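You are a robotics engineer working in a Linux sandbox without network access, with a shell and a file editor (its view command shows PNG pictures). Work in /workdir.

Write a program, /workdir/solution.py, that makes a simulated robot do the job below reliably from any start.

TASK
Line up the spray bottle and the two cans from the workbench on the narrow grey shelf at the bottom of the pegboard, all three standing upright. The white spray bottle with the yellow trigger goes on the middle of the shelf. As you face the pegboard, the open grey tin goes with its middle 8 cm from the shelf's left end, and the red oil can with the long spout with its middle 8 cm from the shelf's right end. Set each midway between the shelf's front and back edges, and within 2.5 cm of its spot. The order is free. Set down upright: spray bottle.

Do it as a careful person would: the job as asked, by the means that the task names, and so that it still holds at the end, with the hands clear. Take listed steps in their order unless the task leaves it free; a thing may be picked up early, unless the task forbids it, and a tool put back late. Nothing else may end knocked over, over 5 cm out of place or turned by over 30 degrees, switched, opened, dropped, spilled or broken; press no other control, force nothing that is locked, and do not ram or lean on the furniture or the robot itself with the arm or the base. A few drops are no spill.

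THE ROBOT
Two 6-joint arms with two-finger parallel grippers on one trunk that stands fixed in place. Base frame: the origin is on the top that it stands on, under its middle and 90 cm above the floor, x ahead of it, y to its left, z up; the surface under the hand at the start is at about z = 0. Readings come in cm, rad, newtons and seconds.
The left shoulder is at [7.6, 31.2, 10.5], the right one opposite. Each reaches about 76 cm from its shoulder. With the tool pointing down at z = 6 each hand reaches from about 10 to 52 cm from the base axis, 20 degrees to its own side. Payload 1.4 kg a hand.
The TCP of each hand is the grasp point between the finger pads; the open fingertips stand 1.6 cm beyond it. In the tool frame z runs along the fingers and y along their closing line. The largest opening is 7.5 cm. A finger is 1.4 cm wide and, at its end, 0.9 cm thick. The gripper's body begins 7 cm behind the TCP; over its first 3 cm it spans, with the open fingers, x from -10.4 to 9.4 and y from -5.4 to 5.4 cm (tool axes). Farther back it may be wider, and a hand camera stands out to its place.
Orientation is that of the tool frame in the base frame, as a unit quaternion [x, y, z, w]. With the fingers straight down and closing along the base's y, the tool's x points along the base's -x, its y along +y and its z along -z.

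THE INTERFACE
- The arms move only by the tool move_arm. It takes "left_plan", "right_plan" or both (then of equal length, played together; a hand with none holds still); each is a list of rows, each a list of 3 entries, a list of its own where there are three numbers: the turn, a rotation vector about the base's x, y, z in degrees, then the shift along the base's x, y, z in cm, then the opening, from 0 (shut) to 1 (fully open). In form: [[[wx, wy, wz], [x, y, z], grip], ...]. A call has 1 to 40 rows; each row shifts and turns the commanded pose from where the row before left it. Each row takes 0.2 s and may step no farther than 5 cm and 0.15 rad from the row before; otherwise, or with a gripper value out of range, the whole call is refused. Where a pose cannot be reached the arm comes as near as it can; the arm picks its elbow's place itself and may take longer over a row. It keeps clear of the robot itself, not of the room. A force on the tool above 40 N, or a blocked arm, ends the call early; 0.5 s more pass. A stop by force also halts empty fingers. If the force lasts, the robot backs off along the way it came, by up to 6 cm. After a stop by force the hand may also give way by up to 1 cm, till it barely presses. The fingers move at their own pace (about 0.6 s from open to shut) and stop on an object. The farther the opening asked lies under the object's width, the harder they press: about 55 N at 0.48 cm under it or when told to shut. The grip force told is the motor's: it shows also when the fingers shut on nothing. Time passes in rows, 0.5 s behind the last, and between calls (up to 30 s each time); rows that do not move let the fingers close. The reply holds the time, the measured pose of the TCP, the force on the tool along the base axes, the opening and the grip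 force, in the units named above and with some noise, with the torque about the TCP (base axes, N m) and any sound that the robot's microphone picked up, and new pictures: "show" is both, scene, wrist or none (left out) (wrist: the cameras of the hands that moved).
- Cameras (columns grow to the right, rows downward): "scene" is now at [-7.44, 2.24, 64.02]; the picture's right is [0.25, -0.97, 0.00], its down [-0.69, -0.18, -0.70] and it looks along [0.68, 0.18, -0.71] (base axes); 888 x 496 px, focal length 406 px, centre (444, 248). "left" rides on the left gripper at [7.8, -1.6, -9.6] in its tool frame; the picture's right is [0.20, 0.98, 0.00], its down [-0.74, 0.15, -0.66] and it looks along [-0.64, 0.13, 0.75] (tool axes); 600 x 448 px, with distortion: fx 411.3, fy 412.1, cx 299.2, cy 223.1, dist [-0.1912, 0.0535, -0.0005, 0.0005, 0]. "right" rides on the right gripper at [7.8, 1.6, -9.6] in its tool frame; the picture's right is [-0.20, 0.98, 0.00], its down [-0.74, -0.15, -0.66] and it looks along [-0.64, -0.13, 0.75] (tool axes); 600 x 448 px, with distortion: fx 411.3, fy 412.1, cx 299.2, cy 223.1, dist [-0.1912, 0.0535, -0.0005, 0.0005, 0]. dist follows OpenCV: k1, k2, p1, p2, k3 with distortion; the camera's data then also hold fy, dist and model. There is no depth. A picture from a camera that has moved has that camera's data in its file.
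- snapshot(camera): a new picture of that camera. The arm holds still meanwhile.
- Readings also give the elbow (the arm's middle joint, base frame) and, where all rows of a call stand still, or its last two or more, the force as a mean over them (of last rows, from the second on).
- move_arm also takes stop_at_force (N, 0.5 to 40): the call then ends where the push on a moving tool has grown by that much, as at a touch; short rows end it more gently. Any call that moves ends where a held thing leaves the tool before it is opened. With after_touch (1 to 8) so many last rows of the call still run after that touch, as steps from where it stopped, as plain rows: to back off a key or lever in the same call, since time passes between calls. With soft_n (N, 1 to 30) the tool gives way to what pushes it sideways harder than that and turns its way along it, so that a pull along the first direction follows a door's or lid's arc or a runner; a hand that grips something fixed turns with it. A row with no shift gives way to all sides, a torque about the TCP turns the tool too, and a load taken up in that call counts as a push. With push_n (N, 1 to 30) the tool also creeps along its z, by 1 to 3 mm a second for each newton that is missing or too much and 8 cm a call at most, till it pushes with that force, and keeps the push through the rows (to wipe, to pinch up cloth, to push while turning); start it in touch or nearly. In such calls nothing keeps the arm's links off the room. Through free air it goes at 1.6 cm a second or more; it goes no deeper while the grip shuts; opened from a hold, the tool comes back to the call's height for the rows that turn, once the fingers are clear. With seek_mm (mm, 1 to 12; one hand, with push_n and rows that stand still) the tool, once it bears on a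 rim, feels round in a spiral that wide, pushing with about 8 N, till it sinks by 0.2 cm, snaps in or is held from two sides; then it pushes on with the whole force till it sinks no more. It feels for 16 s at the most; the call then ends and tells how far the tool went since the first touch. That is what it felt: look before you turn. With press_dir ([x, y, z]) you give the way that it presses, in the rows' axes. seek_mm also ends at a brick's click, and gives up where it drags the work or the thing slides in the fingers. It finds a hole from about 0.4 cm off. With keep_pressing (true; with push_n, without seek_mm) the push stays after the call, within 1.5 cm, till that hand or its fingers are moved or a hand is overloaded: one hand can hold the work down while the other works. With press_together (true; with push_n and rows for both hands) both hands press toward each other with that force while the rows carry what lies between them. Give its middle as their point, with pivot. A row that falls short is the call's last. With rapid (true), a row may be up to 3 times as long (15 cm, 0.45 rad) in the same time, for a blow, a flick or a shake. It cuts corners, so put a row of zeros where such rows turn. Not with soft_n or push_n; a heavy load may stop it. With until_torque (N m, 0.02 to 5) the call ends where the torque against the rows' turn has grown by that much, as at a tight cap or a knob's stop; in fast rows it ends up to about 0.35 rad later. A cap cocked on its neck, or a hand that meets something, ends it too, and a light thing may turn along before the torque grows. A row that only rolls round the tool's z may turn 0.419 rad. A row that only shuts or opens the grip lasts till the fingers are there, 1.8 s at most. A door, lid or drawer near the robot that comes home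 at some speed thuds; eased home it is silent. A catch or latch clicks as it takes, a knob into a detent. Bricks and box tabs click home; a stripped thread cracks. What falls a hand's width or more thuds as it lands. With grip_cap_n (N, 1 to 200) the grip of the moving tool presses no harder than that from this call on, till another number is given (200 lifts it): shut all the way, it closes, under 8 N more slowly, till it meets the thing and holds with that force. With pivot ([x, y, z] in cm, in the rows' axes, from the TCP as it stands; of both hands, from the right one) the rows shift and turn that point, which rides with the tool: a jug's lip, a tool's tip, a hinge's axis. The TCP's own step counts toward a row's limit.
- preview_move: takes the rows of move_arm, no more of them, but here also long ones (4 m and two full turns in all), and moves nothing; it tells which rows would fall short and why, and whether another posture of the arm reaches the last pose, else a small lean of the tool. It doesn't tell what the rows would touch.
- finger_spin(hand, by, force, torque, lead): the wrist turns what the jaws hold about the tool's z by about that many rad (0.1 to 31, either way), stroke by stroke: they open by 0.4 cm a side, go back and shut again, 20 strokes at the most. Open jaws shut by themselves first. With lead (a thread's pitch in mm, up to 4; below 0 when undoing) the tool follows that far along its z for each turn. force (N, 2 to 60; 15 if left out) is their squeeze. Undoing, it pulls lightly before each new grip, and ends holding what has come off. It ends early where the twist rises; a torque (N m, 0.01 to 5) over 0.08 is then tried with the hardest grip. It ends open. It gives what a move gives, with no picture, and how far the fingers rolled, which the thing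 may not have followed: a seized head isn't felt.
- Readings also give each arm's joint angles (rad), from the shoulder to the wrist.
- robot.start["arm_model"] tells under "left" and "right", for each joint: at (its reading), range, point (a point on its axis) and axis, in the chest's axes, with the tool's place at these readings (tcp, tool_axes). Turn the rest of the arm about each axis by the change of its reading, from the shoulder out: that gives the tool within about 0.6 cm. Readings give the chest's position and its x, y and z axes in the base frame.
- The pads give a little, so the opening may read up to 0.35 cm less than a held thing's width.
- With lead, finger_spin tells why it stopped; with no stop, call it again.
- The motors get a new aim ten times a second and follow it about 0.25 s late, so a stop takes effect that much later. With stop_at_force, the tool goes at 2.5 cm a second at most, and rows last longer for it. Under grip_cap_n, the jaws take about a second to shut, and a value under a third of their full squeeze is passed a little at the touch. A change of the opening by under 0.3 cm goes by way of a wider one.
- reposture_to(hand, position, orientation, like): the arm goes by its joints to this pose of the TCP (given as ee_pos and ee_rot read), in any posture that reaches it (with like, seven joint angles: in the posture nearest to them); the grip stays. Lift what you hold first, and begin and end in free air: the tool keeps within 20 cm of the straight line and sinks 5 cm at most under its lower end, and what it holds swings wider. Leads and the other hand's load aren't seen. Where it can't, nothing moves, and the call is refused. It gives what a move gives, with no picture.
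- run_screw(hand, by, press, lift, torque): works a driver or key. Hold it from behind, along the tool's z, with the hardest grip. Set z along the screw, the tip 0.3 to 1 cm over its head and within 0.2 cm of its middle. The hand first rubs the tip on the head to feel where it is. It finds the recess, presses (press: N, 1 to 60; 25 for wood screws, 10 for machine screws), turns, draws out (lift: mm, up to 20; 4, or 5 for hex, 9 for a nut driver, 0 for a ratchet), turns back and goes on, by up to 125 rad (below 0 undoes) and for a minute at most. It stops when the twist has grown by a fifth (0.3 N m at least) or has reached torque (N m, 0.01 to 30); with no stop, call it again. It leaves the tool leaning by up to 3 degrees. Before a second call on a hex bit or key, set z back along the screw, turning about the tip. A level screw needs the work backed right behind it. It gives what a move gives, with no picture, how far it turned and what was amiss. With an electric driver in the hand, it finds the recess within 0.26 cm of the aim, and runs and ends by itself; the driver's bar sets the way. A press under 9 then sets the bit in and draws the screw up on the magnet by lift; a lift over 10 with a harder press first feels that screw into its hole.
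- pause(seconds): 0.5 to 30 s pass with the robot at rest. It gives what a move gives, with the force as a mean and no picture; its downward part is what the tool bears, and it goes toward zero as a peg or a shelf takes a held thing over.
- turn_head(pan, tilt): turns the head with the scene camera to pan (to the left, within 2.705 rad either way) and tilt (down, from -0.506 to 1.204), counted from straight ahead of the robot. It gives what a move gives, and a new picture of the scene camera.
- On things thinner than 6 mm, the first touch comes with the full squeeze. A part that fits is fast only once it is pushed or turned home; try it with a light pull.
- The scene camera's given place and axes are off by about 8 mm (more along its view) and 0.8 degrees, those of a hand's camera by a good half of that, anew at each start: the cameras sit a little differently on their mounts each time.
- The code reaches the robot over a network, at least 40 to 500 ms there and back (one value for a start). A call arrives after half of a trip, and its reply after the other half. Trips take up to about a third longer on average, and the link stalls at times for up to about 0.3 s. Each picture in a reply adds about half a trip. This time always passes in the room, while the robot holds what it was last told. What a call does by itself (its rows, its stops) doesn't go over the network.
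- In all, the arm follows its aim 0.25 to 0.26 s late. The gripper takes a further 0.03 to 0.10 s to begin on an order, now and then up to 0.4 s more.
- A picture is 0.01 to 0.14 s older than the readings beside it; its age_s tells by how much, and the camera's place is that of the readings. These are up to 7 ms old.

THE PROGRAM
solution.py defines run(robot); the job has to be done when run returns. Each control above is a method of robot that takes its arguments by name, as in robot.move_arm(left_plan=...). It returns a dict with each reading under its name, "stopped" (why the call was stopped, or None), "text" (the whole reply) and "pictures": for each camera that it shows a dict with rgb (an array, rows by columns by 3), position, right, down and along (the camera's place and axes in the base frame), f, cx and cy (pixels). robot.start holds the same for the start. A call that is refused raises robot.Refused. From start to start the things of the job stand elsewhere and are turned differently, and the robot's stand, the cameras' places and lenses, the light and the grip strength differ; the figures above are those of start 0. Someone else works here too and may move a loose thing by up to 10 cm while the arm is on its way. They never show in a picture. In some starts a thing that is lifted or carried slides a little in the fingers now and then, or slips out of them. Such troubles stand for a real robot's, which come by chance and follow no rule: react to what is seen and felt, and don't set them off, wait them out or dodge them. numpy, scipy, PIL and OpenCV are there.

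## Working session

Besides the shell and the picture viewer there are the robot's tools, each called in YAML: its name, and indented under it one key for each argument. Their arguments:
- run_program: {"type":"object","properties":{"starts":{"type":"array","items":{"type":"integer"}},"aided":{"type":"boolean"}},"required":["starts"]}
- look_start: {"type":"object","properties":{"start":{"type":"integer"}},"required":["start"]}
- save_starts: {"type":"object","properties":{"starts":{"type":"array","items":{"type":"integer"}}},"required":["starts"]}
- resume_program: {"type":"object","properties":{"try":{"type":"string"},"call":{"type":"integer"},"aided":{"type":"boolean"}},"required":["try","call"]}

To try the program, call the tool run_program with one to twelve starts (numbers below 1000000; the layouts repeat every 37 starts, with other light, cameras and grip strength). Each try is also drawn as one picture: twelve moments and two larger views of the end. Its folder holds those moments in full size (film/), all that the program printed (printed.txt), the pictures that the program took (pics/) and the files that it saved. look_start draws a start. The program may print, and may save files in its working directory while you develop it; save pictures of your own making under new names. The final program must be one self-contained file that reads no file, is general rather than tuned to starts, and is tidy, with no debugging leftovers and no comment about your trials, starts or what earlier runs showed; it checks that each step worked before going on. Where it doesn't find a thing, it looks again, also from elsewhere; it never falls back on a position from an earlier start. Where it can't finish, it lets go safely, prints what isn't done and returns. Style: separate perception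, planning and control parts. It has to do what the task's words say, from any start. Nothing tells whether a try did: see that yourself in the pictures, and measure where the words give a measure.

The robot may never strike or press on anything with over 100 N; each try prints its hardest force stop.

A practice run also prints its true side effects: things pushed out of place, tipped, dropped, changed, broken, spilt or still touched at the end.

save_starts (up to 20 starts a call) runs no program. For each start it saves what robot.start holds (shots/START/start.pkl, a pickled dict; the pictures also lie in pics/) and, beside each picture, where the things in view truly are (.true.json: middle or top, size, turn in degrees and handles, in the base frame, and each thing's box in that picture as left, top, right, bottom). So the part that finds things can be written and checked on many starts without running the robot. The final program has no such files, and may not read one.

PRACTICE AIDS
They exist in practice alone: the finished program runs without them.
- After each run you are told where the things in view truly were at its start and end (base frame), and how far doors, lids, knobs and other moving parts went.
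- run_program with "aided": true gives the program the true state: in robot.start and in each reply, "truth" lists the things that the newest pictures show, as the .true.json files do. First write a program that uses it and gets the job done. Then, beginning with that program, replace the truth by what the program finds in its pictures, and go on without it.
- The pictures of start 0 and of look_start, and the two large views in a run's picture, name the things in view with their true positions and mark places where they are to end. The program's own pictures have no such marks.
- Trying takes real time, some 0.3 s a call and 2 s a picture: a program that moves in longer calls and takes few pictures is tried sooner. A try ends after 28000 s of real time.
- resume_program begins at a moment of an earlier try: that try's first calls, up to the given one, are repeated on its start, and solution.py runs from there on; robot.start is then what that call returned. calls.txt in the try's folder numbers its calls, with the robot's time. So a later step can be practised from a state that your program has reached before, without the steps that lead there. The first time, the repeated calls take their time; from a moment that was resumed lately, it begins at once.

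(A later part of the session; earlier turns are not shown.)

```bash
cd /workdir; cat > tab.py <<'E'
import json,pickle,glob,os
import numpy as np
for i in sorted(int(x) for x in os.listdir('shots')):
    s=pickle.load(open(f'shots/{i}/start.pkl','rb'))
    T={}
    for c in ['left','right','scene']:
        for t in json.load(open(f'shots/{i}/pics/000_{c}.true.json'))['things']: T[t['name']]=t
    print(i,'L',s['left_ee_pos'],'R',s['right_ee_pos'],'head',s['head pan, tilt'],s['pictures']['scene']['position'],s['pictures']['scene']['f'], s['chest position'])
    for n,t in T.items():
        if 'size' in t: print('    ',n,t.get('centre',t.get('top')),t['size'],t['yaw'],t.get('foot_top_z'))
E
python3 tab.py
```

```text
0 L [23.89, 46.16, 12.56] R [30.91, -29.74, 12.56] head [0.255, 0.789] [-7.44  2.24 64.02] 406.2 [0.01, 0.01, 10.52]
     degreaser spray bottle [33.8, 23.0, 11.2] [9.9, 5.2, 22.5] 5.0 [0.0, 22.5]
     pegboard shelf [47.7, 27.0, 25.8] [47.2, 9.0] -90.0 None
     nut tin [46.8, 35.2, 3.0] [8.6, 8.6, 6.0] 96.0 [0.0, 6.0]
     oil can [33.8, -3.0, 9.4] [7.9, 7.8, 18.9] -1.0 [0.0, 18.9]
     clogged sanding disc [25.0, -24.5, 0.1] [15.0, 15.0, 0.1] -60.0 [0.0, 0.1]
     bench scale [42.3, -40.0, 0.9] [17.0, 22.0, 1.8] -90.0 [0.0, 1.8]
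1 L [23.94, 46.2, 11.52] R [38.86, -21.93, 13.11] head [0.22, 0.696] [-6.91  2.04 64.87] 380.0 [0.0, -0.0, 10.48]
     degreaser spray bottle [31.9, 17.1, 11.2] [9.9, 5.2, 22.5] 0.0 [0.0, 22.5]
     pegboard shelf [47.7, 32.0, 25.8] [47.2, 9.0] -90.0 None
     nut tin [44.0, 29.2, 3.0] [8.6, 8.6, 6.0] 88.0 [0.0, 6.0]
     oil can [49.3, 7.3, 9.4] [7.9, 7.8, 18.9] 174.0 [0.0, 18.9]
     bench scale [42.3, -35.0, 0.9] [17.0, 22.0, 1.8] -90.0 [0.0, 1.8]
     clogged sanding disc [25.0, -19.5, 0.1] [15.0, 15.0, 0.1] -60.0 [0.0, 0.1]
     ink pad [31.6, -61.0, 0.7] [11.0, 7.2, 1.4] 0.0 [0.0, 1.4]
     blue backing pad [42.3, -32.0, 55.0] [14.9, 14.9, 3.9] 30.0 [53.0, 56.9]
2 L [30.68, 29.71, 13.34] R [39.72, -29.76, 13.15] head [0.19, 0.735] [-7.04  1.73 64.52] 405.5 [0.01, -0.01, 10.51]
     degreaser spray bottle [30.2, 19.8, 11.2] [9.9, 5.2, 22.5] 0.0 [0.0, 22.5]
     pegboard shelf [52.7, 27.0, 25.8] [47.2, 9.0] -90.0 None
     nut tin [41.2, 31.4, 3.0] [8.6, 8.6, 6.0] -81.0 [0.0, 6.0]
     oil can [48.0, 11.7, 9.4] [7.9, 7.8, 18.9] -105.0 [0.0, 18.9]
     clogged sanding disc [30.0, -24.5, 0.1] [15.0, 15.0, 0.1] -60.0 [0.0, 0.1]
     bench scale [47.3, -40.0, 0.9] [17.0, 22.0, 1.8] -90.0 [0.0, 1.8]
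     rubber stamp [26.8, -63.0, 3.9] [6.2, 3.2, 7.8] -90.0 [0.0, 7.8]
     ink pad [36.6, -66.0, 0.7] [11.0, 7.2, 1.4] 0.0 [0.0, 1.4]
     blue backing pad [47.3, -37.0, 55.0] [14.9, 14.9, 3.9] 30.0 [53.0, 56.9]
3 L [23.89, 46.14, 13.08] R [30.68, -29.75, 13.08] head [0.209, 0.869] [-7.79  1.74 63.34] 366.5 [0.0, 0.02, 10.5]
     degreaser spray bottle [22.6, 15.9, 11.2] [9.9, 5.2, 22.5] 0.0 [0.0, 22.5]
     pegboard shelf [47.7, 22.0, 25.8] [47.2, 9.0] -90.0 None
     nut tin [48.3, 23.4, 3.0] [8.6, 8.6, 6.0] 178.0 [0.0, 6.0]
     oil can [36.3, -8.9, 9.4] [7.9, 7.8, 18.9] -92.0 [0.0, 18.9]
     clogged sanding disc [25.0, -29.5, 0.1] [15.0, 15.0, 0.1] -60.0 [0.0, 0.1]
     bench scale [42.3, -45.0, 0.9] [17.0, 22.0, 1.8] -90.0 [0.0, 1.8]
4 L [30.87, 29.74, 13.14] R [39.84, -29.74, 13.11] head [0.356, 0.63] [-7.01  3.35 65.5 ] 371.4 [-0.01, 0.0, 10.49]
     degreaser spray bottle [40.2, 18.2, 11.2] [9.9, 5.2, 22.5] 0.0 [0.0, 22.5]
     pegboard shelf [52.7, 27.0, 25.8] [47.2, 9.0] -90.0 None
     nut tin [38.1, 29.1, 3.0] [8.6, 8.6, 6.0] 172.0 [0.0, 6.0]
     oil can [46.2, 7.3, 9.4] [7.9, 7.8, 18.9] -74.0 [0.0, 18.9]
     clogged sanding disc [30.0, -24.5, 0.1] [15.0, 15.0, 0.1] -60.0 [0.0, 0.1]
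     bench scale [47.3, -40.0, 0.9] [17.0, 22.0, 1.8] -90.0 [0.0, 1.8]
5 L [30.85, 29.7, 13.12] R [39.96, -29.74, 13.08] head [0.164, 0.693] [-6.8   1.52 64.9 ] 346.8 [0.01, -0.01, 10.5]
     degreaser spray bottle [50.5, 12.5, 11.2] [9.9, 5.2, 22.5] 0.0 [0.0, 22.5]
     pegboard shelf [52.7, 22.0, 25.8] [47.2, 9.0] -90.0 None
     nut tin [36.0, 28.8, 3.0] [8.6, 8.6, 6.0] 85.0 [0.0, 6.0]
     oil can [51.6, 1.0, 9.4] [7.9, 7.8, 18.9] 17.0 [0.0, 18.9]
     clogged sanding disc [30.0, -29.5, 0.1] [15.0, 15.0, 0.1] -60.0 [0.0, 0.1]
     bench scale [47.3, -45.0, 0.9] [17.0, 22.0, 1.8] -90.0 [0.0, 1.8]
     blue backing pad [47.3, -42.0, 55.0] [14.9, 14.9, 3.9] 30.0 [53.0, 56.9]
     ink pad [36.6, -71.0, 0.7] [11.0, 7.2, 1.4] 0.0 [0.0, 1.4]
6 L [23.83, 46.11, 13.12] R [38.76, -21.94, 13.15] head [0.166, 0.871] [-7.73  1.38 63.33] 375.8 [0.01, 0.01, 10.5]
     degreaser spray bottle [21.6, 18.0, 11.2] [9.9, 5.2, 22.5] 0.0 [0.0, 22.5]
     pegboard shelf [47.7, 32.0, 25.8] [47.2, 9.0] -90.0 None
     nut tin [38.6, 37.2, 3.0] [8.6, 8.6, 6.0] -178.0 [0.0, 6.0]
     oil can [32.9, -4.9, 9.4] [7.9, 7.8, 18.9] -86.0 [0.0, 18.9]
     bench scale [42.3, -35.0, 0.9] [17.0, 22.0, 1.8] -90.0 [0.0, 1.8]
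     clogged sanding disc [25.0, -19.5, 0.1] [15.0, 15.0, 0.1] -60.0 [0.0, 0.1]
     rubber stamp [21.8, -58.0, 3.9] [6.2, 3.2, 7.8] -90.0 [0.0, 7.8]
     ink pad [31.6, -61.0, 0.7] [11.0, 7.2, 1.4] 0.0 [0.0, 1.4]
7 L [30.62, 29.72, 13.41] R [39.83, -29.75, 13.45] head [0.541, 0.714] [-8.08  4.76 64.71] 315.1 [-0.0, -0.01, 10.49]
     degreaser spray bottle [30.7, 21.0, 11.2] [9.9, 5.2, 22.5] 1.0 [0.0, 22.5]
     nut tin [31.2, 44.8, 3.0] [8.6, 8.6, 6.0] 98.0 [0.0, 6.0]
     oil can [42.7, 18.5, 9.4] [7.9, 7.8, 18.9] 99.0 [0.0, 18.9]
     bench scale [47.3, -30.0, 0.9] [17.0, 22.0, 1.8] -90.0 [0.0, 1.8]
     clogged sanding disc [30.0, -14.5, 0.1] [15.0, 15.0, 0.1] -60.0 [0.0, 0.1]
     ink pad [36.6, -56.0, 0.7] [11.0, 7.2, 1.4] 0.0 [0.0, 1.4]
     measuring jug [47.8, -69.0, 7.3] [17.3, 12.0, 14.5] -120.0 [0.0, 14.5]
     blue backing pad [47.3, -27.0, 55.0] [14.9, 14.9, 3.9] 30.0 [53.0, 56.9]
8 L [23.98, 46.24, 11.45] R [30.64, -29.77, 13.07] head [0.246, 0.723] [-7.09  2.23 64.63] 295.8 [-0.02, 0.02, 10.49]
     degreaser spray bottle [36.2, 15.5, 11.2] [9.9, 5.2, 22.5] 0.0 [0.0, 22.5]
     pegboard shelf [47.7, 22.0, 25.8] [47.2, 9.0] -90.0 None
     nut tin [35.5, 28.6, 3.0] [8.6, 8.6, 6.0] 3.0 [0.0, 6.0]
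     oil can [25.6, -6.8, 9.4] [7.9, 7.8, 18.9] 171.0 [0.0, 18.9]
     clogged sanding disc [25.0, -29.5, 0.1] [15.0, 15.0, 0.1] -60.0 [0.0, 0.1]
     bench scale [42.3, -45.0, 0.9] [17.0, 22.0, 1.8] -90.0 [0.0, 1.8]
     blue backing pad [42.3, -42.0, 55.0] [14.9, 14.9, 3.9] 30.0 [53.0, 56.9]
9 L [23.92, 46.13, 13.11] R [30.81, -29.77, 13.06] head [0.332, 0.756] [-7.47  2.94 64.33] 382.4 [0.0, 0.0, 10.51]
     degreaser spray bottle [36.2, 17.2, 11.2] [9.9, 5.2, 22.5] 0.0 [0.0, 22.5]
     pegboard shelf [47.7, 22.0, 25.8] [47.2, 9.0] -90.0 None
     nut tin [28.8, 30.0, 3.0] [8.6, 8.6, 6.0] 172.0 [0.0, 6.0]
     oil can [49.3, 1.4, 9.4] [7.9, 7.8, 18.9] -102.0 [0.0, 18.9]
     clogged sanding disc [25.0, -29.5, 0.1] [15.0, 15.0, 0.1] -60.0 [0.0, 0.1]
     bench scale [42.3, -45.0, 0.9] [17.0, 22.0, 1.8] -90.0 [0.0, 1.8]
10 L [23.9, 46.2, 12.66] R [38.67, -21.96, 13.0] head [0.482, 0.892] [-8.69  3.83 63.14] 296.9 [-0.02, 0.02, 10.51]
     degreaser spray bottle [36.8, 14.0, 11.2] [9.9, 5.2, 22.5] 0.0 [0.0, 22.5]
     pegboard shelf [47.7, 27.0, 25.8] [47.2, 9.0] -90.0 None
     nut tin [36.4, 30.8, 3.0] [8.6, 8.6, 6.0] 92.0 [0.0, 6.0]
     oil can [27.6, -5.3, 9.4] [7.9, 7.8, 18.9] -177.0 [0.0, 18.9]
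     clogged sanding disc [25.0, -24.5, 0.1] [15.0, 15.0, 0.1] -60.0 [0.0, 0.1]
     bench scale [42.3, -40.0, 0.9] [17.0, 22.0, 1.8] -90.0 [0.0, 1.8]
11 L [30.74, 29.75, 13.14] R [39.88, -29.78, 13.1] head [0.253, 0.579] [-6.54  2.45 65.99] 328.6 [-0.01, -0.02, 10.51]
     degreaser spray bottle [37.3, 19.1, 11.2] [9.9, 5.2, 22.5] 0.0 [0.0, 22.5]
     nut tin [45.4, 35.8, 3.0] [8.6, 8.6, 6.0] -173.0 [0.0, 6.0]
     oil can [49.8, 8.8, 9.4] [7.9, 7.8, 18.9] -87.0 [0.0, 18.9]
     bench scale [47.3, -30.0, 0.9] [17.0, 22.0, 1.8] -90.0 [0.0, 1.8]
     clogged sanding disc [30.0, -14.5, 0.1] [15.0, 15.0, 0.1] -60.0 [0.0, 0.1]
     ink pad [36.6, -56.0, 0.7] [11.0, 7.2, 1.4] 0.0 [0.0, 1.4]
     measuring jug [47.8, -69.0, 7.3] [17.3, 12.0, 14.5] -120.0 [0.0, 14.5]
     blue backing pad [47.3, -27.0, 55.0] [14.9, 14.9, 3.9] 30.0 [53.0, 56.9]
     yellow backing pad [47.3, -45.0, 55.0] [14.9, 14.9, 3.9] 30.0 [53.0, 56.9]
12 L [15.95, 53.44, 13.88] R [39.87, -29.75, 13.09] head [0.661, 0.737] [-8.8  5.6 64.5] 395.5 [-0.01, -0.0, 10.48]
     degreaser spray bottle [44.8, 29.9, 11.2] [9.9, 5.2, 22.5] 0.0 [0.0, 22.5]
     pegboard shelf [52.7, 37.0, 25.8] [47.2, 9.0] -90.0 None
     nut tin [44.1, 41.2, 3.0] [8.6, 8.6, 6.0] 86.0 [0.0, 6.0]
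     oil can [38.1, 14.9, 9.4] [7.9, 7.8, 18.9] -107.0 [0.0, 18.9]
     bench scale [47.3, -30.0, 0.9] [17.0, 22.0, 1.8] -90.0 [0.0, 1.8]
     clogged sanding disc [30.0, -14.5, 0.1] [15.0, 15.0, 0.1] -60.0 [0.0, 0.1]
     ink pad [36.6, -56.0, 0.7] [11.0, 7.2, 1.4] 0.0 [0.0, 1.4]
     measuring jug [47.8, -69.0, 7.3] [17.3, 12.0, 14.5] -120.0 [0.0, 14.5]
13 L [23.85, 46.14, 13.05] R [38.9, -21.93, 13.08] head [0.316, 0.787] [-7.57  2.76 64.06] 321.0 [0.01, 0.01, 10.52]
     degreaser spray bottle [40.9, 28.8, 11.2] [9.9, 5.2, 22.5] 0.0 [0.0, 22.5]
     pegboard shelf [47.7, 42.0, 25.8] [47.2, 9.0] -90.0 None
     nut tin [22.5, 47.7, 3.0] [8.6, 8.6, 6.0] 84.0 [0.0, 6.0]
     oil can [23.5, 18.1, 9.4] [7.9, 7.8, 18.9] -170.0 [0.0, 18.9]
     bench scale [42.3, -25.0, 0.9] [17.0, 22.0, 1.8] -90.0 [0.0, 1.8]
     clogged sanding disc [25.0, -9.5, 0.1] [15.0, 15.0, 0.1] -60.0 [0.0, 0.1]
     ink pad [31.6, -51.0, 0.7] [11.0, 7.2, 1.4] 0.0 [0.0, 1.4]
     rubber stamp [21.8, -48.0, 3.9] [6.2, 3.2, 7.8] -90.0 [0.0, 7.8]
     blue backing pad [42.3, -22.0, 55.0] [14.9, 14.9, 3.9] 30.0 [53.0, 56.9]
     measuring jug [42.8, -64.0, 7.3] [17.3, 12.0, 14.5] -120.0 [0.0, 14.5]
14 L [23.92, 46.16, 13.13] R [38.85, -21.94, 13.12] head [0.834, 0.86] [-10.33   6.26  63.41] 319.1 [-0.01, -0.0, 10.49]
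     degreaser spray bottle [34.6, 37.7, 11.2] [9.9, 5.2, 22.5] 0.0 [0.0, 22.5]
     pegboard shelf [47.7, 42.0, 25.8] [47.2, 9.0] -90.0 None
     nut tin [27.2, 48.9, 3.0] [8.6, 8.6, 6.0] 171.0 [0.0, 6.0]
     oil can [27.9, 18.0, 9.4] [7.9, 7.8, 18.9] -86.0 [0.0, 18.9]
     bench scale [42.3, -25.0, 0.9] [17.0, 22.0, 1.8] -90.0 [0.0, 1.8]
     clogged sanding disc [25.0, -9.5, 0.1] [15.0, 15.0, 0.1] -60.0 [0.0, 0.1]
15 L [30.02, 24.19, 13.59] R [39.8, -29.73, 13.63] head [0.62, 0.829] [-8.98  5.02 63.67] 340.5 [-0.0, -0.02, 10.49]
     degreaser spray bottle [31.6, 34.8, 11.2] [9.9, 5.2, 22.5] -1.0 [0.0, 22.5]
     nut tin [49.2, 38.8, 3.0] [8.6, 8.6, 6.0] -8.0 [0.0, 6.0]
     oil can [29.0, 16.7, 9.4] [7.9, 7.8, 18.9] 4.0 [0.0, 18.9]
     bench scale [47.3, -30.0, 0.9] [17.0, 22.0, 1.8] -90.0 [0.0, 1.8]
     clogged sanding disc [30.0, -14.5, 0.1] [15.0, 15.0, 0.1] -60.0 [0.0, 0.1]
     ink pad [36.6, -56.0, 0.7] [11.0, 7.2, 1.4] 0.0 [0.0, 1.4]
     measuring jug [47.8, -69.0, 7.3] [17.3, 12.0, 14.5] -120.0 [0.0, 14.5]
16 L [30.7, 29.76, 13.26] R [39.87, -29.77, 13.09] head [0.286, 0.709] [-7.12  2.61 64.75] 330.0 [-0.01, 0.02, 10.49]
     degreaser spray bottle [25.0, 14.1, 11.2] [9.9, 5.2, 22.5] 0.0 [0.0, 22.5]
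     pegboard shelf [52.7, 27.0, 25.8] [47.2, 9.0] -90.0 None
     nut tin [43.6, 28.0, 3.0] [8.6, 8.6, 6.0] 94.0 [0.0, 6.0]
     oil can [41.0, -6.9, 9.4] [7.9, 7.8, 18.9] 102.0 [0.0, 18.9]
     clogged sanding disc [30.0, -24.5, 0.1] [15.0, 15.0, 0.1] -60.0 [0.0, 0.1]
     bench scale [47.3, -40.0, 0.9] [17.0, 22.0, 1.8] -90.0 [0.0, 1.8]
     rubber stamp [26.8, -63.0, 3.9] [6.2, 3.2, 7.8] -90.0 [0.0, 7.8]
     ink pad [36.6, -66.0, 0.7] [11.0, 7.2, 1.4] 0.0 [0.0, 1.4]
     blue backing pad [47.3, -37.0, 55.0] [14.9, 14.9, 3.9] 30.0 [53.0, 56.9]
17 L [23.8, 46.07, 13.12] R [38.89, -21.93, 13.12] head [0.194, 0.756] [-7.14  1.74 64.32] 349.0 [-0.0, -0.0, 10.5]
     degreaser spray bottle [36.3, 14.9, 11.2] [9.9, 5.2, 22.5] 0.0 [0.0, 22.5]
     pegboard shelf [47.7, 27.0, 25.8] [47.2, 9.0] -90.0 None
     nut tin [32.1, 30.4, 3.0] [8.6, 8.6, 6.0] 7.0 [0.0, 6.0]
     oil can [36.7, -8.8, 9.4] [7.9, 7.8, 18.9] -92.0 [0.0, 18.9]
     clogged sanding disc [25.0, -24.5, 0.1] [15.0, 15.0, 0.1] -60.0 [0.0, 0.1]
     bench scale [42.3, -40.0, 0.9] [17.0, 22.0, 1.8] -90.0 [0.0, 1.8]
     blue backing pad [42.3, -37.0, 55.0] [14.9, 14.9, 3.9] 30.0 [53.0, 56.9]
18 L [30.84, 29.76, 12.25] R [39.97, -29.71, 13.08] head [0.183, 0.728] [-6.99  1.67 64.58] 304.4 [0.0, -0.0, 10.5]
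     degreaser spray bottle [45.1, 19.0, 11.2] [9.9, 5.2, 22.5] 0.0 [0.0, 22.5]
     pegboard shelf [52.7, 27.0, 25.8] [47.2, 9.0] -90.0 None
     nut tin [35.8, 32.9, 3.0] [8.6, 8.6, 6.0] -4.0 [0.0, 6.0]
     oil can [46.9, 3.7, 9.4] [7.9, 7.8, 18.9] -14.0 [0.0, 18.9]
     clogged sanding disc [30.0, -24.5, 0.1] [15.0, 15.0, 0.1] -60.0 [0.0, 0.1]
     bench scale [47.3, -40.0, 0.9] [17.0, 22.0, 1.8] -90.0 [0.0, 1.8]
     rubber stamp [26.8, -63.0, 3.9] [6.2, 3.2, 7.8] -90.0 [0.0, 7.8]
     ink pad [36.6, -66.0, 0.7] [11.0, 7.2, 1.4] 0.0 [0.0, 1.4]
     blue backing pad [47.3, -37.0, 55.0] [14.9, 14.9, 3.9] 30.0 [53.0, 56.9]
19 L [30.69, 29.77, 13.23] R [39.72, -29.74, 13.14] head [0.314, 0.716] [-7.23  2.86 64.7 ] 410.8 [0.0, 0.01, 10.5]
     degreaser spray bottle [31.6, 20.1, 11.2] [9.9, 5.2, 22.5] 0.0 [0.0, 22.5]
     pegboard shelf [52.7, 22.0, 25.8] [47.2, 9.0] -90.0 None
     nut tin [47.0, 26.9, 3.0] [8.6, 8.6, 6.0] 98.0 [0.0, 6.0]
     oil can [46.4, 2.5, 9.4] [7.9, 7.8, 18.9] 167.0 [0.0, 18.9]
     clogged sanding disc [30.0, -29.5, 0.1] [15.0, 15.0, 0.1] -60.0 [0.0, 0.1]
     bench scale [47.3, -45.0, 0.9] [17.0, 22.0, 1.8] -90.0 [0.0, 1.8]
20 L [30.74, 29.75, 12.97] R [39.99, -29.76, 13.09] head [0.325, 0.714] [-7.25  2.94 64.71] 381.8 [0.0, -0.0, 10.51]
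     degreaser spray bottle [39.8, 14.1, 11.2] [9.9, 5.2, 22.5] 0.0 [0.0, 22.5]
     pegboard shelf [52.7, 27.0, 25.8] [47.2, 9.0] -90.0 None
     nut tin [50.6, 26.1, 3.0] [8.6, 8.6, 6.0] -85.0 [0.0, 6.0]
     oil can [45.4, -1.0, 9.4] [7.9, 7.8, 18.9] -179.0 [0.0, 18.9]
     clogged sanding disc [30.0, -24.5, 0.1] [15.0, 15.0, 0.1] -60.0 [0.0, 0.1]
     bench scale [47.3, -40.0, 0.9] [17.0, 22.0, 1.8] -90.0 [0.0, 1.8]
21 L [15.93, 53.47, 13.82] R [39.76, -29.75, 13.17] head [0.428, 0.632] [-7.28  3.98 65.48] 314.4 [-0.0, -0.01, 10.52]
     degreaser spray bottle [45.8, 30.3, 11.2] [9.9, 5.2, 22.5] 0.0 [0.0, 22.5]
     pegboard shelf [52.7, 37.0, 25.8] [47.2, 9.0] -90.0 None
     nut tin [32.5, 36.0, 3.0] [8.6, 8.6, 6.0] 90.0 [0.0, 6.0]
     oil can [41.4, 18.4, 9.4] [7.9, 7.8, 18.9] 88.0 [0.0, 18.9]
     bench scale [47.3, -30.0, 0.9] [17.0, 22.0, 1.8] -90.0 [0.0, 1.8]
     clogged sanding disc [30.0, -14.5, 0.1] [15.0, 15.0, 0.1] -60.0 [0.0, 0.1]
     blue backing pad [47.3, -27.0, 55.0] [14.9, 14.9, 3.9] 30.0 [53.0, 56.9]
22 L [29.23, 37.46, 14.78] R [38.94, -21.93, 13.06] head [0.278, 0.833] [-7.73  2.35 63.64] 347.3 [-0.0, 0.02, 10.51]
     degreaser spray bottle [43.2, 14.3, 11.2] [9.9, 5.2, 22.5] 0.0 [0.0, 22.5]
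     pegboard shelf [47.7, 27.0, 25.8] [47.2, 9.0] -90.0 None
     nut tin [26.1, 29.4, 3.0] [8.6, 8.6, 6.0] 7.0 [0.0, 6.0]
     oil can [36.5, -5.3, 9.4] [7.9, 7.8, 18.9] 101.0 [0.0, 18.9]
     clogged sanding disc [25.0, -24.5, 0.1] [15.0, 15.0, 0.1] -60.0 [0.0, 0.1]
     bench scale [42.3, -40.0, 0.9] [17.0, 22.0, 1.8] -90.0 [0.0, 1.8]
23 L [30.59, 29.77, 14.29] R [39.85, -29.74, 13.11] head [0.424, 0.822] [-8.09  3.57 63.74] 321.7 [0.01, 0.01, 10.5]
     degreaser spray bottle [44.0, 19.9, 11.2] [9.9, 5.2, 22.5] 0.0 [0.0, 22.5]
     nut tin [36.8, 32.0, 3.0] [8.6, 8.6, 6.0] 8.0 [0.0, 6.0]
     oil can [32.1, 15.1, 9.4] [7.9, 7.8, 18.9] 105.0 [0.0, 18.9]
     bench scale [47.3, -30.0, 0.9] [17.0, 22.0, 1.8] -90.0 [0.0, 1.8]
     clogged sanding disc [30.0, -14.5, 0.1] [15.0, 15.0, 0.1] -60.0 [0.0, 0.1]
     rubber stamp [26.8, -53.0, 3.9] [6.2, 3.2, 7.8] -90.0 [0.0, 7.8]
     ink pad [36.6, -56.0, 0.7] [11.0, 7.2, 1.4] 0.0 [0.0, 1.4]
     blue backing pad [47.3, -27.0, 55.0] [14.9, 14.9, 3.9] 30.0 [53.0, 56.9]
24 L [30.68, 29.73, 13.88] R [40.11, -29.74, 13.07] head [0.232, 0.717] [-7.03  2.12 64.68] 373.6 [-0.01, 0.0, 10.52]
     degreaser spray bottle [38.4, 17.0, 11.2] [9.9, 5.2, 22.5] 0.0 [0.0, 22.5]
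     pegboard shelf [52.7, 27.0, 25.8] [47.2, 9.0] -90.0 None
     nut tin [38.9, 33.8, 3.0] [8.6, 8.6, 6.0] -6.0 [0.0, 6.0]
     oil can [50.0, 11.0, 9.4] [7.9, 7.8, 18.9] 9.0 [0.0, 18.9]
     bench scale [47.3, -40.0, 0.9] [17.0, 22.0, 1.8] -90.0 [0.0, 1.8]
     clogged sanding disc [30.0, -24.5, 0.1] [15.0, 15.0, 0.1] -60.0 [0.0, 0.1]
     rubber stamp [26.8, -63.0, 3.9] [6.2, 3.2, 7.8] -90.0 [0.0, 7.8]
     ink pad [36.6, -66.0, 0.7] [11.0, 7.2, 1.4] 0.0 [0.0, 1.4]
     blue backing pad [47.3, -37.0, 55.0] [14.9, 14.9, 3.9] 30.0 [53.0, 56.9]
25 L [30.67, 29.75, 13.76] R [39.91, -29.81, 13.09] head [0.344, 0.623] [-6.95  3.24 65.56] 340.2 [0.01, -0.01, 10.5]
     degreaser spray bottle [33.2, 17.8, 11.2] [9.9, 5.2, 22.5] 0.0 [0.0, 22.5]
     pegboard shelf [52.7, 27.0, 25.8] [47.2, 9.0] -90.0 None
     nut tin [39.8, 30.0, 3.0] [8.6, 8.6, 6.0] 97.0 [0.0, 6.0]
     oil can [47.3, 9.1, 9.4] [7.9, 7.8, 18.9] -5.0 [0.0, 18.9]
     clogged sanding disc [30.0, -24.5, 0.1] [15.0, 15.0, 0.1] -60.0 [0.0, 0.1]
     bench scale [47.3, -40.0, 0.9] [17.0, 22.0, 1.8] -90.0 [0.0, 1.8]
     blue backing pad [47.3, -37.0, 55.0] [14.9, 14.9, 3.9] 30.0 [53.0, 56.9]
26 L [23.89, 46.18, 11.91] R [38.93, -21.9, 13.1] head [0.328, 0.726] [-7.32  2.95 64.6 ] 302.7 [-0.02, -0.0, 10.51]
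     degreaser spray bottle [41.5, 25.7, 11.2] [9.9, 5.2, 22.5] 0.0 [0.0, 22.5]
     pegboard shelf [47.7, 42.0, 25.8] [47.2, 9.0] -90.0 None
     nut tin [38.1, 44.2, 3.0] [8.6, 8.6, 6.0] 174.0 [0.0, 6.0]
     oil can [22.4, 16.8, 9.4] [7.9, 7.8, 18.9] -75.0 [0.0, 18.9]
     bench scale [42.3, -25.0, 0.9] [17.0, 22.0, 1.8] -90.0 [0.0, 1.8]
     clogged sanding disc [25.0, -9.5, 0.1] [15.0, 15.0, 0.1] -60.0 [0.0, 0.1]
     ink pad [31.6, -51.0, 0.7] [11.0, 7.2, 1.4] 0.0 [0.0, 1.4]
     rubber stamp [21.8, -48.0, 3.9] [6.2, 3.2, 7.8] -90.0 [0.0, 7.8]
     blue backing pad [42.3, -22.0, 55.0] [14.9, 14.9, 3.9] 30.0 [53.0, 56.9]
     measuring jug [42.8, -64.0, 7.3] [17.3, 12.0, 14.5] -120.0 [0.0, 14.5]
     yellow backing pad [42.3, -40.0, 55.0] [14.9, 14.9, 3.9] 30.0 [53.0, 56.9]
27 L [29.23, 37.46, 14.86] R [38.79, -21.97, 13.14] head [0.052, 0.616] [-6.37  0.5  65.64] 307.8 [-0.01, -0.01, 10.52]
     degreaser spray bottle [36.2, 17.7, 11.2] [9.9, 5.2, 22.5] 0.0 [0.0, 22.5]
     pegboard shelf [47.7, 32.0, 25.8] [47.2, 9.0] -90.0 None
     nut tin [36.8, 35.8, 3.0] [8.6, 8.6, 6.0] -2.0 [0.0, 6.0]
     oil can [45.8, 0.7, 9.4] [7.9, 7.8, 18.9] -107.0 [0.0, 18.9]
     bench scale [42.3, -35.0, 0.9] [17.0, 22.0, 1.8] -90.0 [0.0, 1.8]
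     clogged sanding disc [25.0, -19.5, 0.1] [15.0, 15.0, 0.1] -60.0 [0.0, 0.1]
     rubber stamp [21.8, -58.0, 3.9] [6.2, 3.2, 7.8] -90.0 [0.0, 7.8]
     ink pad [31.6, -61.0, 0.7] [11.0, 7.2, 1.4] 0.0 [0.0, 1.4]
     blue backing pad [42.3, -32.0, 55.0] [14.9, 14.9, 3.9] 30.0 [53.0, 56.9]
28 L [23.87, 46.1, 13.71] R [30.65, -29.72, 13.08] head [0.321, 0.86] [-7.99  2.67 63.41] 340.9 [0.0, -0.02, 10.5]
     degreaser spray bottle [19.7, 15.0, 11.2] [9.9, 5.2, 22.5] 0.0 [0.0, 22.5]
     pegboard shelf [47.7, 22.0, 25.8] [47.2, 9.0] -90.0 None
     nut tin [26.1, 27.7, 3.0] [8.6, 8.6, 6.0] 172.0 [0.0, 6.0]
     oil can [24.8, -7.1, 9.4] [7.9, 7.8, 18.9] 15.0 [0.0, 18.9]
     clogged sanding disc [25.0, -29.5, 0.1] [15.0, 15.0, 0.1] -60.0 [0.0, 0.1]
     bench scale [42.3, -45.0, 0.9] [17.0, 22.0, 1.8] -90.0 [0.0, 1.8]
29 L [30.71, 29.72, 13.17] R [39.86, -29.74, 13.11] head [0.23, 0.737] [-7.13  2.09 64.5 ] 312.3 [0.01, -0.0, 10.5]
     degreaser spray bottle [48.5, 8.7, 11.2] [9.9, 5.2, 22.5] 0.0 [0.0, 22.5]
     pegboard shelf [52.7, 27.0, 25.8] [47.2, 9.0] -90.0 None
     nut tin [41.3, 32.5, 3.0] [8.6, 8.6, 6.0] 1.0 [0.0, 6.0]
     oil can [33.9, -8.0, 9.4] [7.9, 7.8, 18.9] -83.0 [0.0, 18.9]
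     clogged sanding disc [30.0, -24.5, 0.1] [15.0, 15.0, 0.1] -60.0 [0.0, 0.1]
     bench scale [47.3, -40.0, 0.9] [17.0, 22.0, 1.8] -90.0 [0.0, 1.8]
     rubber stamp [26.8, -63.0, 3.9] [6.2, 3.2, 7.8] -90.0 [0.0, 7.8]
     ink pad [36.6, -66.0, 0.7] [11.0, 7.2, 1.4] 0.0 [0.0, 1.4]
     blue backing pad [47.3, -37.0, 55.0] [14.9, 14.9, 3.9] 30.0 [53.0, 56.9]
30 L [23.88, 46.17, 13.14] R [38.78, -21.96, 13.12] head [0.305, 0.663] [-6.98  2.84 65.18] 340.5 [-0.01, -0.01, 10.51]
     degreaser spray bottle [28.5, 18.5, 11.2] [9.9, 5.2, 22.5] 0.0 [0.0, 22.5]
     pegboard shelf [47.7, 32.0, 25.8] [47.2, 9.0] -90.0 None
     nut tin [34.4, 36.6, 3.0] [8.6, 8.6, 6.0] -98.0 [0.0, 6.0]
     oil can [42.6, -1.3, 9.4] [7.9, 7.8, 18.9] 165.0 [0.0, 18.9]
     bench scale [42.3, -35.0, 0.9] [17.0, 22.0, 1.8] -90.0 [0.0, 1.8]
     clogged sanding disc [25.0, -19.5, 0.1] [15.0, 15.0, 0.1] -60.0 [0.0, 0.1]
     blue backing pad [42.3, -32.0, 55.0] [14.9, 14.9, 3.9] 30.0 [53.0, 56.9]
31 L [30.57, 29.97, 14.44] R [39.84, -29.78, 13.09] head [0.37, 0.623] [-7.03  3.47 65.57] 410.8 [-0.01, 0.01, 10.51]
     degreaser spray bottle [36.1, 20.7, 11.2] [9.9, 5.2, 22.5] 0.0 [0.0, 22.5]
     nut tin [34.9, 46.1, 3.0] [8.6, 8.6, 6.0] -84.0 [0.0, 6.0]
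     oil can [47.2, 4.4, 9.4] [7.9, 7.8, 18.9] -75.0 [0.0, 18.9]
     bench scale [47.3, -30.0, 0.9] [17.0, 22.0, 1.8] -90.0 [0.0, 1.8]
     clogged sanding disc [30.0, -14.5, 0.1] [15.0, 15.0, 0.1] -60.0 [0.0, 0.1]
     ink pad [36.6, -56.0, 0.7] [11.0, 7.2, 1.4] 0.0 [0.0, 1.4]
     blue backing pad [47.3, -27.0, 55.0] [14.9, 14.9, 3.9] 30.0 [53.0, 56.9]
32 L [30.7, 29.75, 13.16] R [39.83, -29.76, 13.1] head [0.347, 0.661] [-7.11  3.23 65.2 ] 350.9 [0.02, 0.01, 10.5]
     degreaser spray bottle [48.2, 9.2, 11.2] [9.9, 5.2, 22.5] 0.0 [0.0, 22.5]
     pegboard shelf [52.7, 27.0, 25.8] [47.2, 9.0] -90.0 None
     nut tin [33.3, 24.2, 3.0] [8.6, 8.6, 6.0] 8.0 [0.0, 6.0]
     oil can [41.2, -6.2, 9.4] [7.9, 7.8, 18.9] -84.0 [0.0, 18.9]
     clogged sanding disc [30.0, -24.5, 0.1] [15.0, 15.0, 0.1] -60.0 [0.0, 0.1]
     bench scale [47.3, -40.0, 0.9] [17.0, 22.0, 1.8] -90.0 [0.0, 1.8]
     blue backing pad [47.3, -37.0, 55.0] [14.9, 14.9, 3.9] 30.0 [53.0, 56.9]
33 L [23.89, 46.12, 13.33] R [30.77, -29.69, 13.08] head [0.145, 0.806] [-7.34  1.27 63.88] 328.2 [0.01, 0.02, 10.49]
     degreaser spray bottle [44.5, 12.8, 11.2] [9.9, 5.2, 22.5] 0.0 [0.0, 22.5]
     pegboard shelf [47.7, 22.0, 25.8] [47.2, 9.0] -90.0 None
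     nut tin [24.3, 21.3, 3.0] [8.6, 8.6, 6.0] -90.0 [0.0, 6.0]
     oil can [42.1, -6.9, 9.4] [7.9, 7.8, 18.9] -107.0 [0.0, 18.9]
     clogged sanding disc [25.0, -29.5, 0.1] [15.0, 15.0, 0.1] -60.0 [0.0, 0.1]
     bench scale [42.3, -45.0, 0.9] [17.0, 22.0, 1.8] -90.0 [0.0, 1.8]
     rubber stamp [21.8, -68.0, 3.9] [6.2, 3.2, 7.8] -90.0 [0.0, 7.8]
     blue backing pad [42.3, -42.0, 55.0] [14.9, 14.9, 3.9] 30.0 [53.0, 56.9]
34 L [29.95, 24.27, 13.34] R [40.03, -29.72, 11.44] head [0.73, 0.679] [-9.01  6.27 65.03] 330.3 [0.0, 0.01, 10.5]
     degreaser spray bottle [25.1, 35.8, 11.2] [9.9, 5.2, 22.5] 0.0 [0.0, 22.5]
     nut tin [53.2, 46.5, 3.0] [8.6, 8.6, 6.0] -92.0 [0.0, 6.0]
     oil can [30.2, 16.6, 9.4] [7.9, 7.8, 18.9] -16.0 [0.0, 18.9]
     bench scale [47.3, -30.0, 0.9] [17.0, 22.0, 1.8] -90.0 [0.0, 1.8]
     clogged sanding disc [30.0, -14.5, 0.1] [15.0, 15.0, 0.1] -60.0 [0.0, 0.1]
     ink pad [36.6, -56.0, 0.7] [11.0, 7.2, 1.4] 0.0 [0.0, 1.4]
35 L [30.88, 29.73, 13.11] R [39.97, -29.74, 13.08] head [0.508, 0.827] [-8.45  4.21 63.7 ] 314.9 [0.01, 0.0, 10.51]
     degreaser spray bottle [47.4, 15.3, 11.2] [9.9, 5.2, 22.5] 0.0 [0.0, 22.5]
     pegboard shelf [52.7, 27.0, 25.8] [47.2, 9.0] -90.0 None
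     nut tin [49.6, 26.5, 3.0] [8.6, 8.6, 6.0] -174.0 [0.0, 6.0]
     oil can [48.5, -2.7, 9.4] [7.9, 7.8, 18.9] -96.0 [0.0, 18.9]
     clogged sanding disc [30.0, -24.5, 0.1] [15.0, 15.0, 0.1] -60.0 [0.0, 0.1]
     bench scale [47.3, -40.0, 0.9] [17.0, 22.0, 1.8] -90.0 [0.0, 1.8]
36 L [23.76, 45.97, 13.16] R [38.91, -21.89, 13.11] head [0.3, 0.794] [-7.57  2.61 63.98] 404.8 [0.03, -0.01, 10.51]
     degreaser spray bottle [31.9, 15.6, 11.2] [9.9, 5.2, 22.5] 0.0 [0.0, 22.5]
     pegboard shelf [47.7, 32.0, 25.8] [47.2, 9.0] -90.0 None
     nut tin [28.5, 40.7, 3.0] [8.6, 8.6, 6.0] -177.0 [0.0, 6.0]
     oil can [45.3, 11.8, 9.4] [7.9, 7.8, 18.9] 95.0 [0.0, 18.9]
     bench scale [42.3, -35.0, 0.9] [17.0, 22.0, 1.8] -90.0 [0.0, 1.8]
     clogged sanding disc [25.0, -19.5, 0.1] [15.0, 15.0, 0.1] -60.0 [0.0, 0.1]
     blue backing pad [42.3, -32.0, 55.0] [14.9, 14.9, 3.9] 30.0 [53.0, 56.9]
```

```bash
cd /workdir; mkdir -p v; cat > mont.py <<'E'
import sys,cv2,numpy as np
def mont(files,out,cols=2,scale=1.0,labels=None):
    ims=[cv2.imread(f) if isinstance(f,str) else f for f in files]
    h=max(i.shape[0] for i in ims); w=max(i.shape[1] for i in ims)
    rows=(len(ims)+cols-1)//cols
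    M=np.zeros((rows*h,cols*w,3),np.uint8)
    for k,i in enumerate(ims):
        r,c=divmod(k,cols); M[r*h:r*h+i.shape[0],c*w:c*w+i.shape[1]]=i
        lab=labels[k] if labels else (files[k][-34:] if isinstance(files[k],str) else str(k))
        cv2.putText(M,lab,(c*w+5,r*h+18),0,0.6,(0,255,0),2)
    if scale!=1: M=cv2.resize(M,None,fx=scale,fy=scale,interpolation=cv2.INTER_AREA if scale<1 else cv2.INTER_CUBIC)
    cv2.imwrite(out,M)
if __name__=='__main__':
    mont(sys.argv[4:],sys.argv[1],int(sys.argv[2]),float(sys.argv[3]))
E
python3 mont.py v/a.png 2 1 shots/{1,4,7,12,13,15}/pics/000_scene.png
python3 -c "
import cv2
i=cv2.imread('shots/0/pics/000_scene.png')
cv2.imwrite('v/b.png',cv2.resize(i[90:380,220:620],None,fx=4,fy=4,interpolation=cv2.INTER_CUBIC))"
```

```text
(no output)
```

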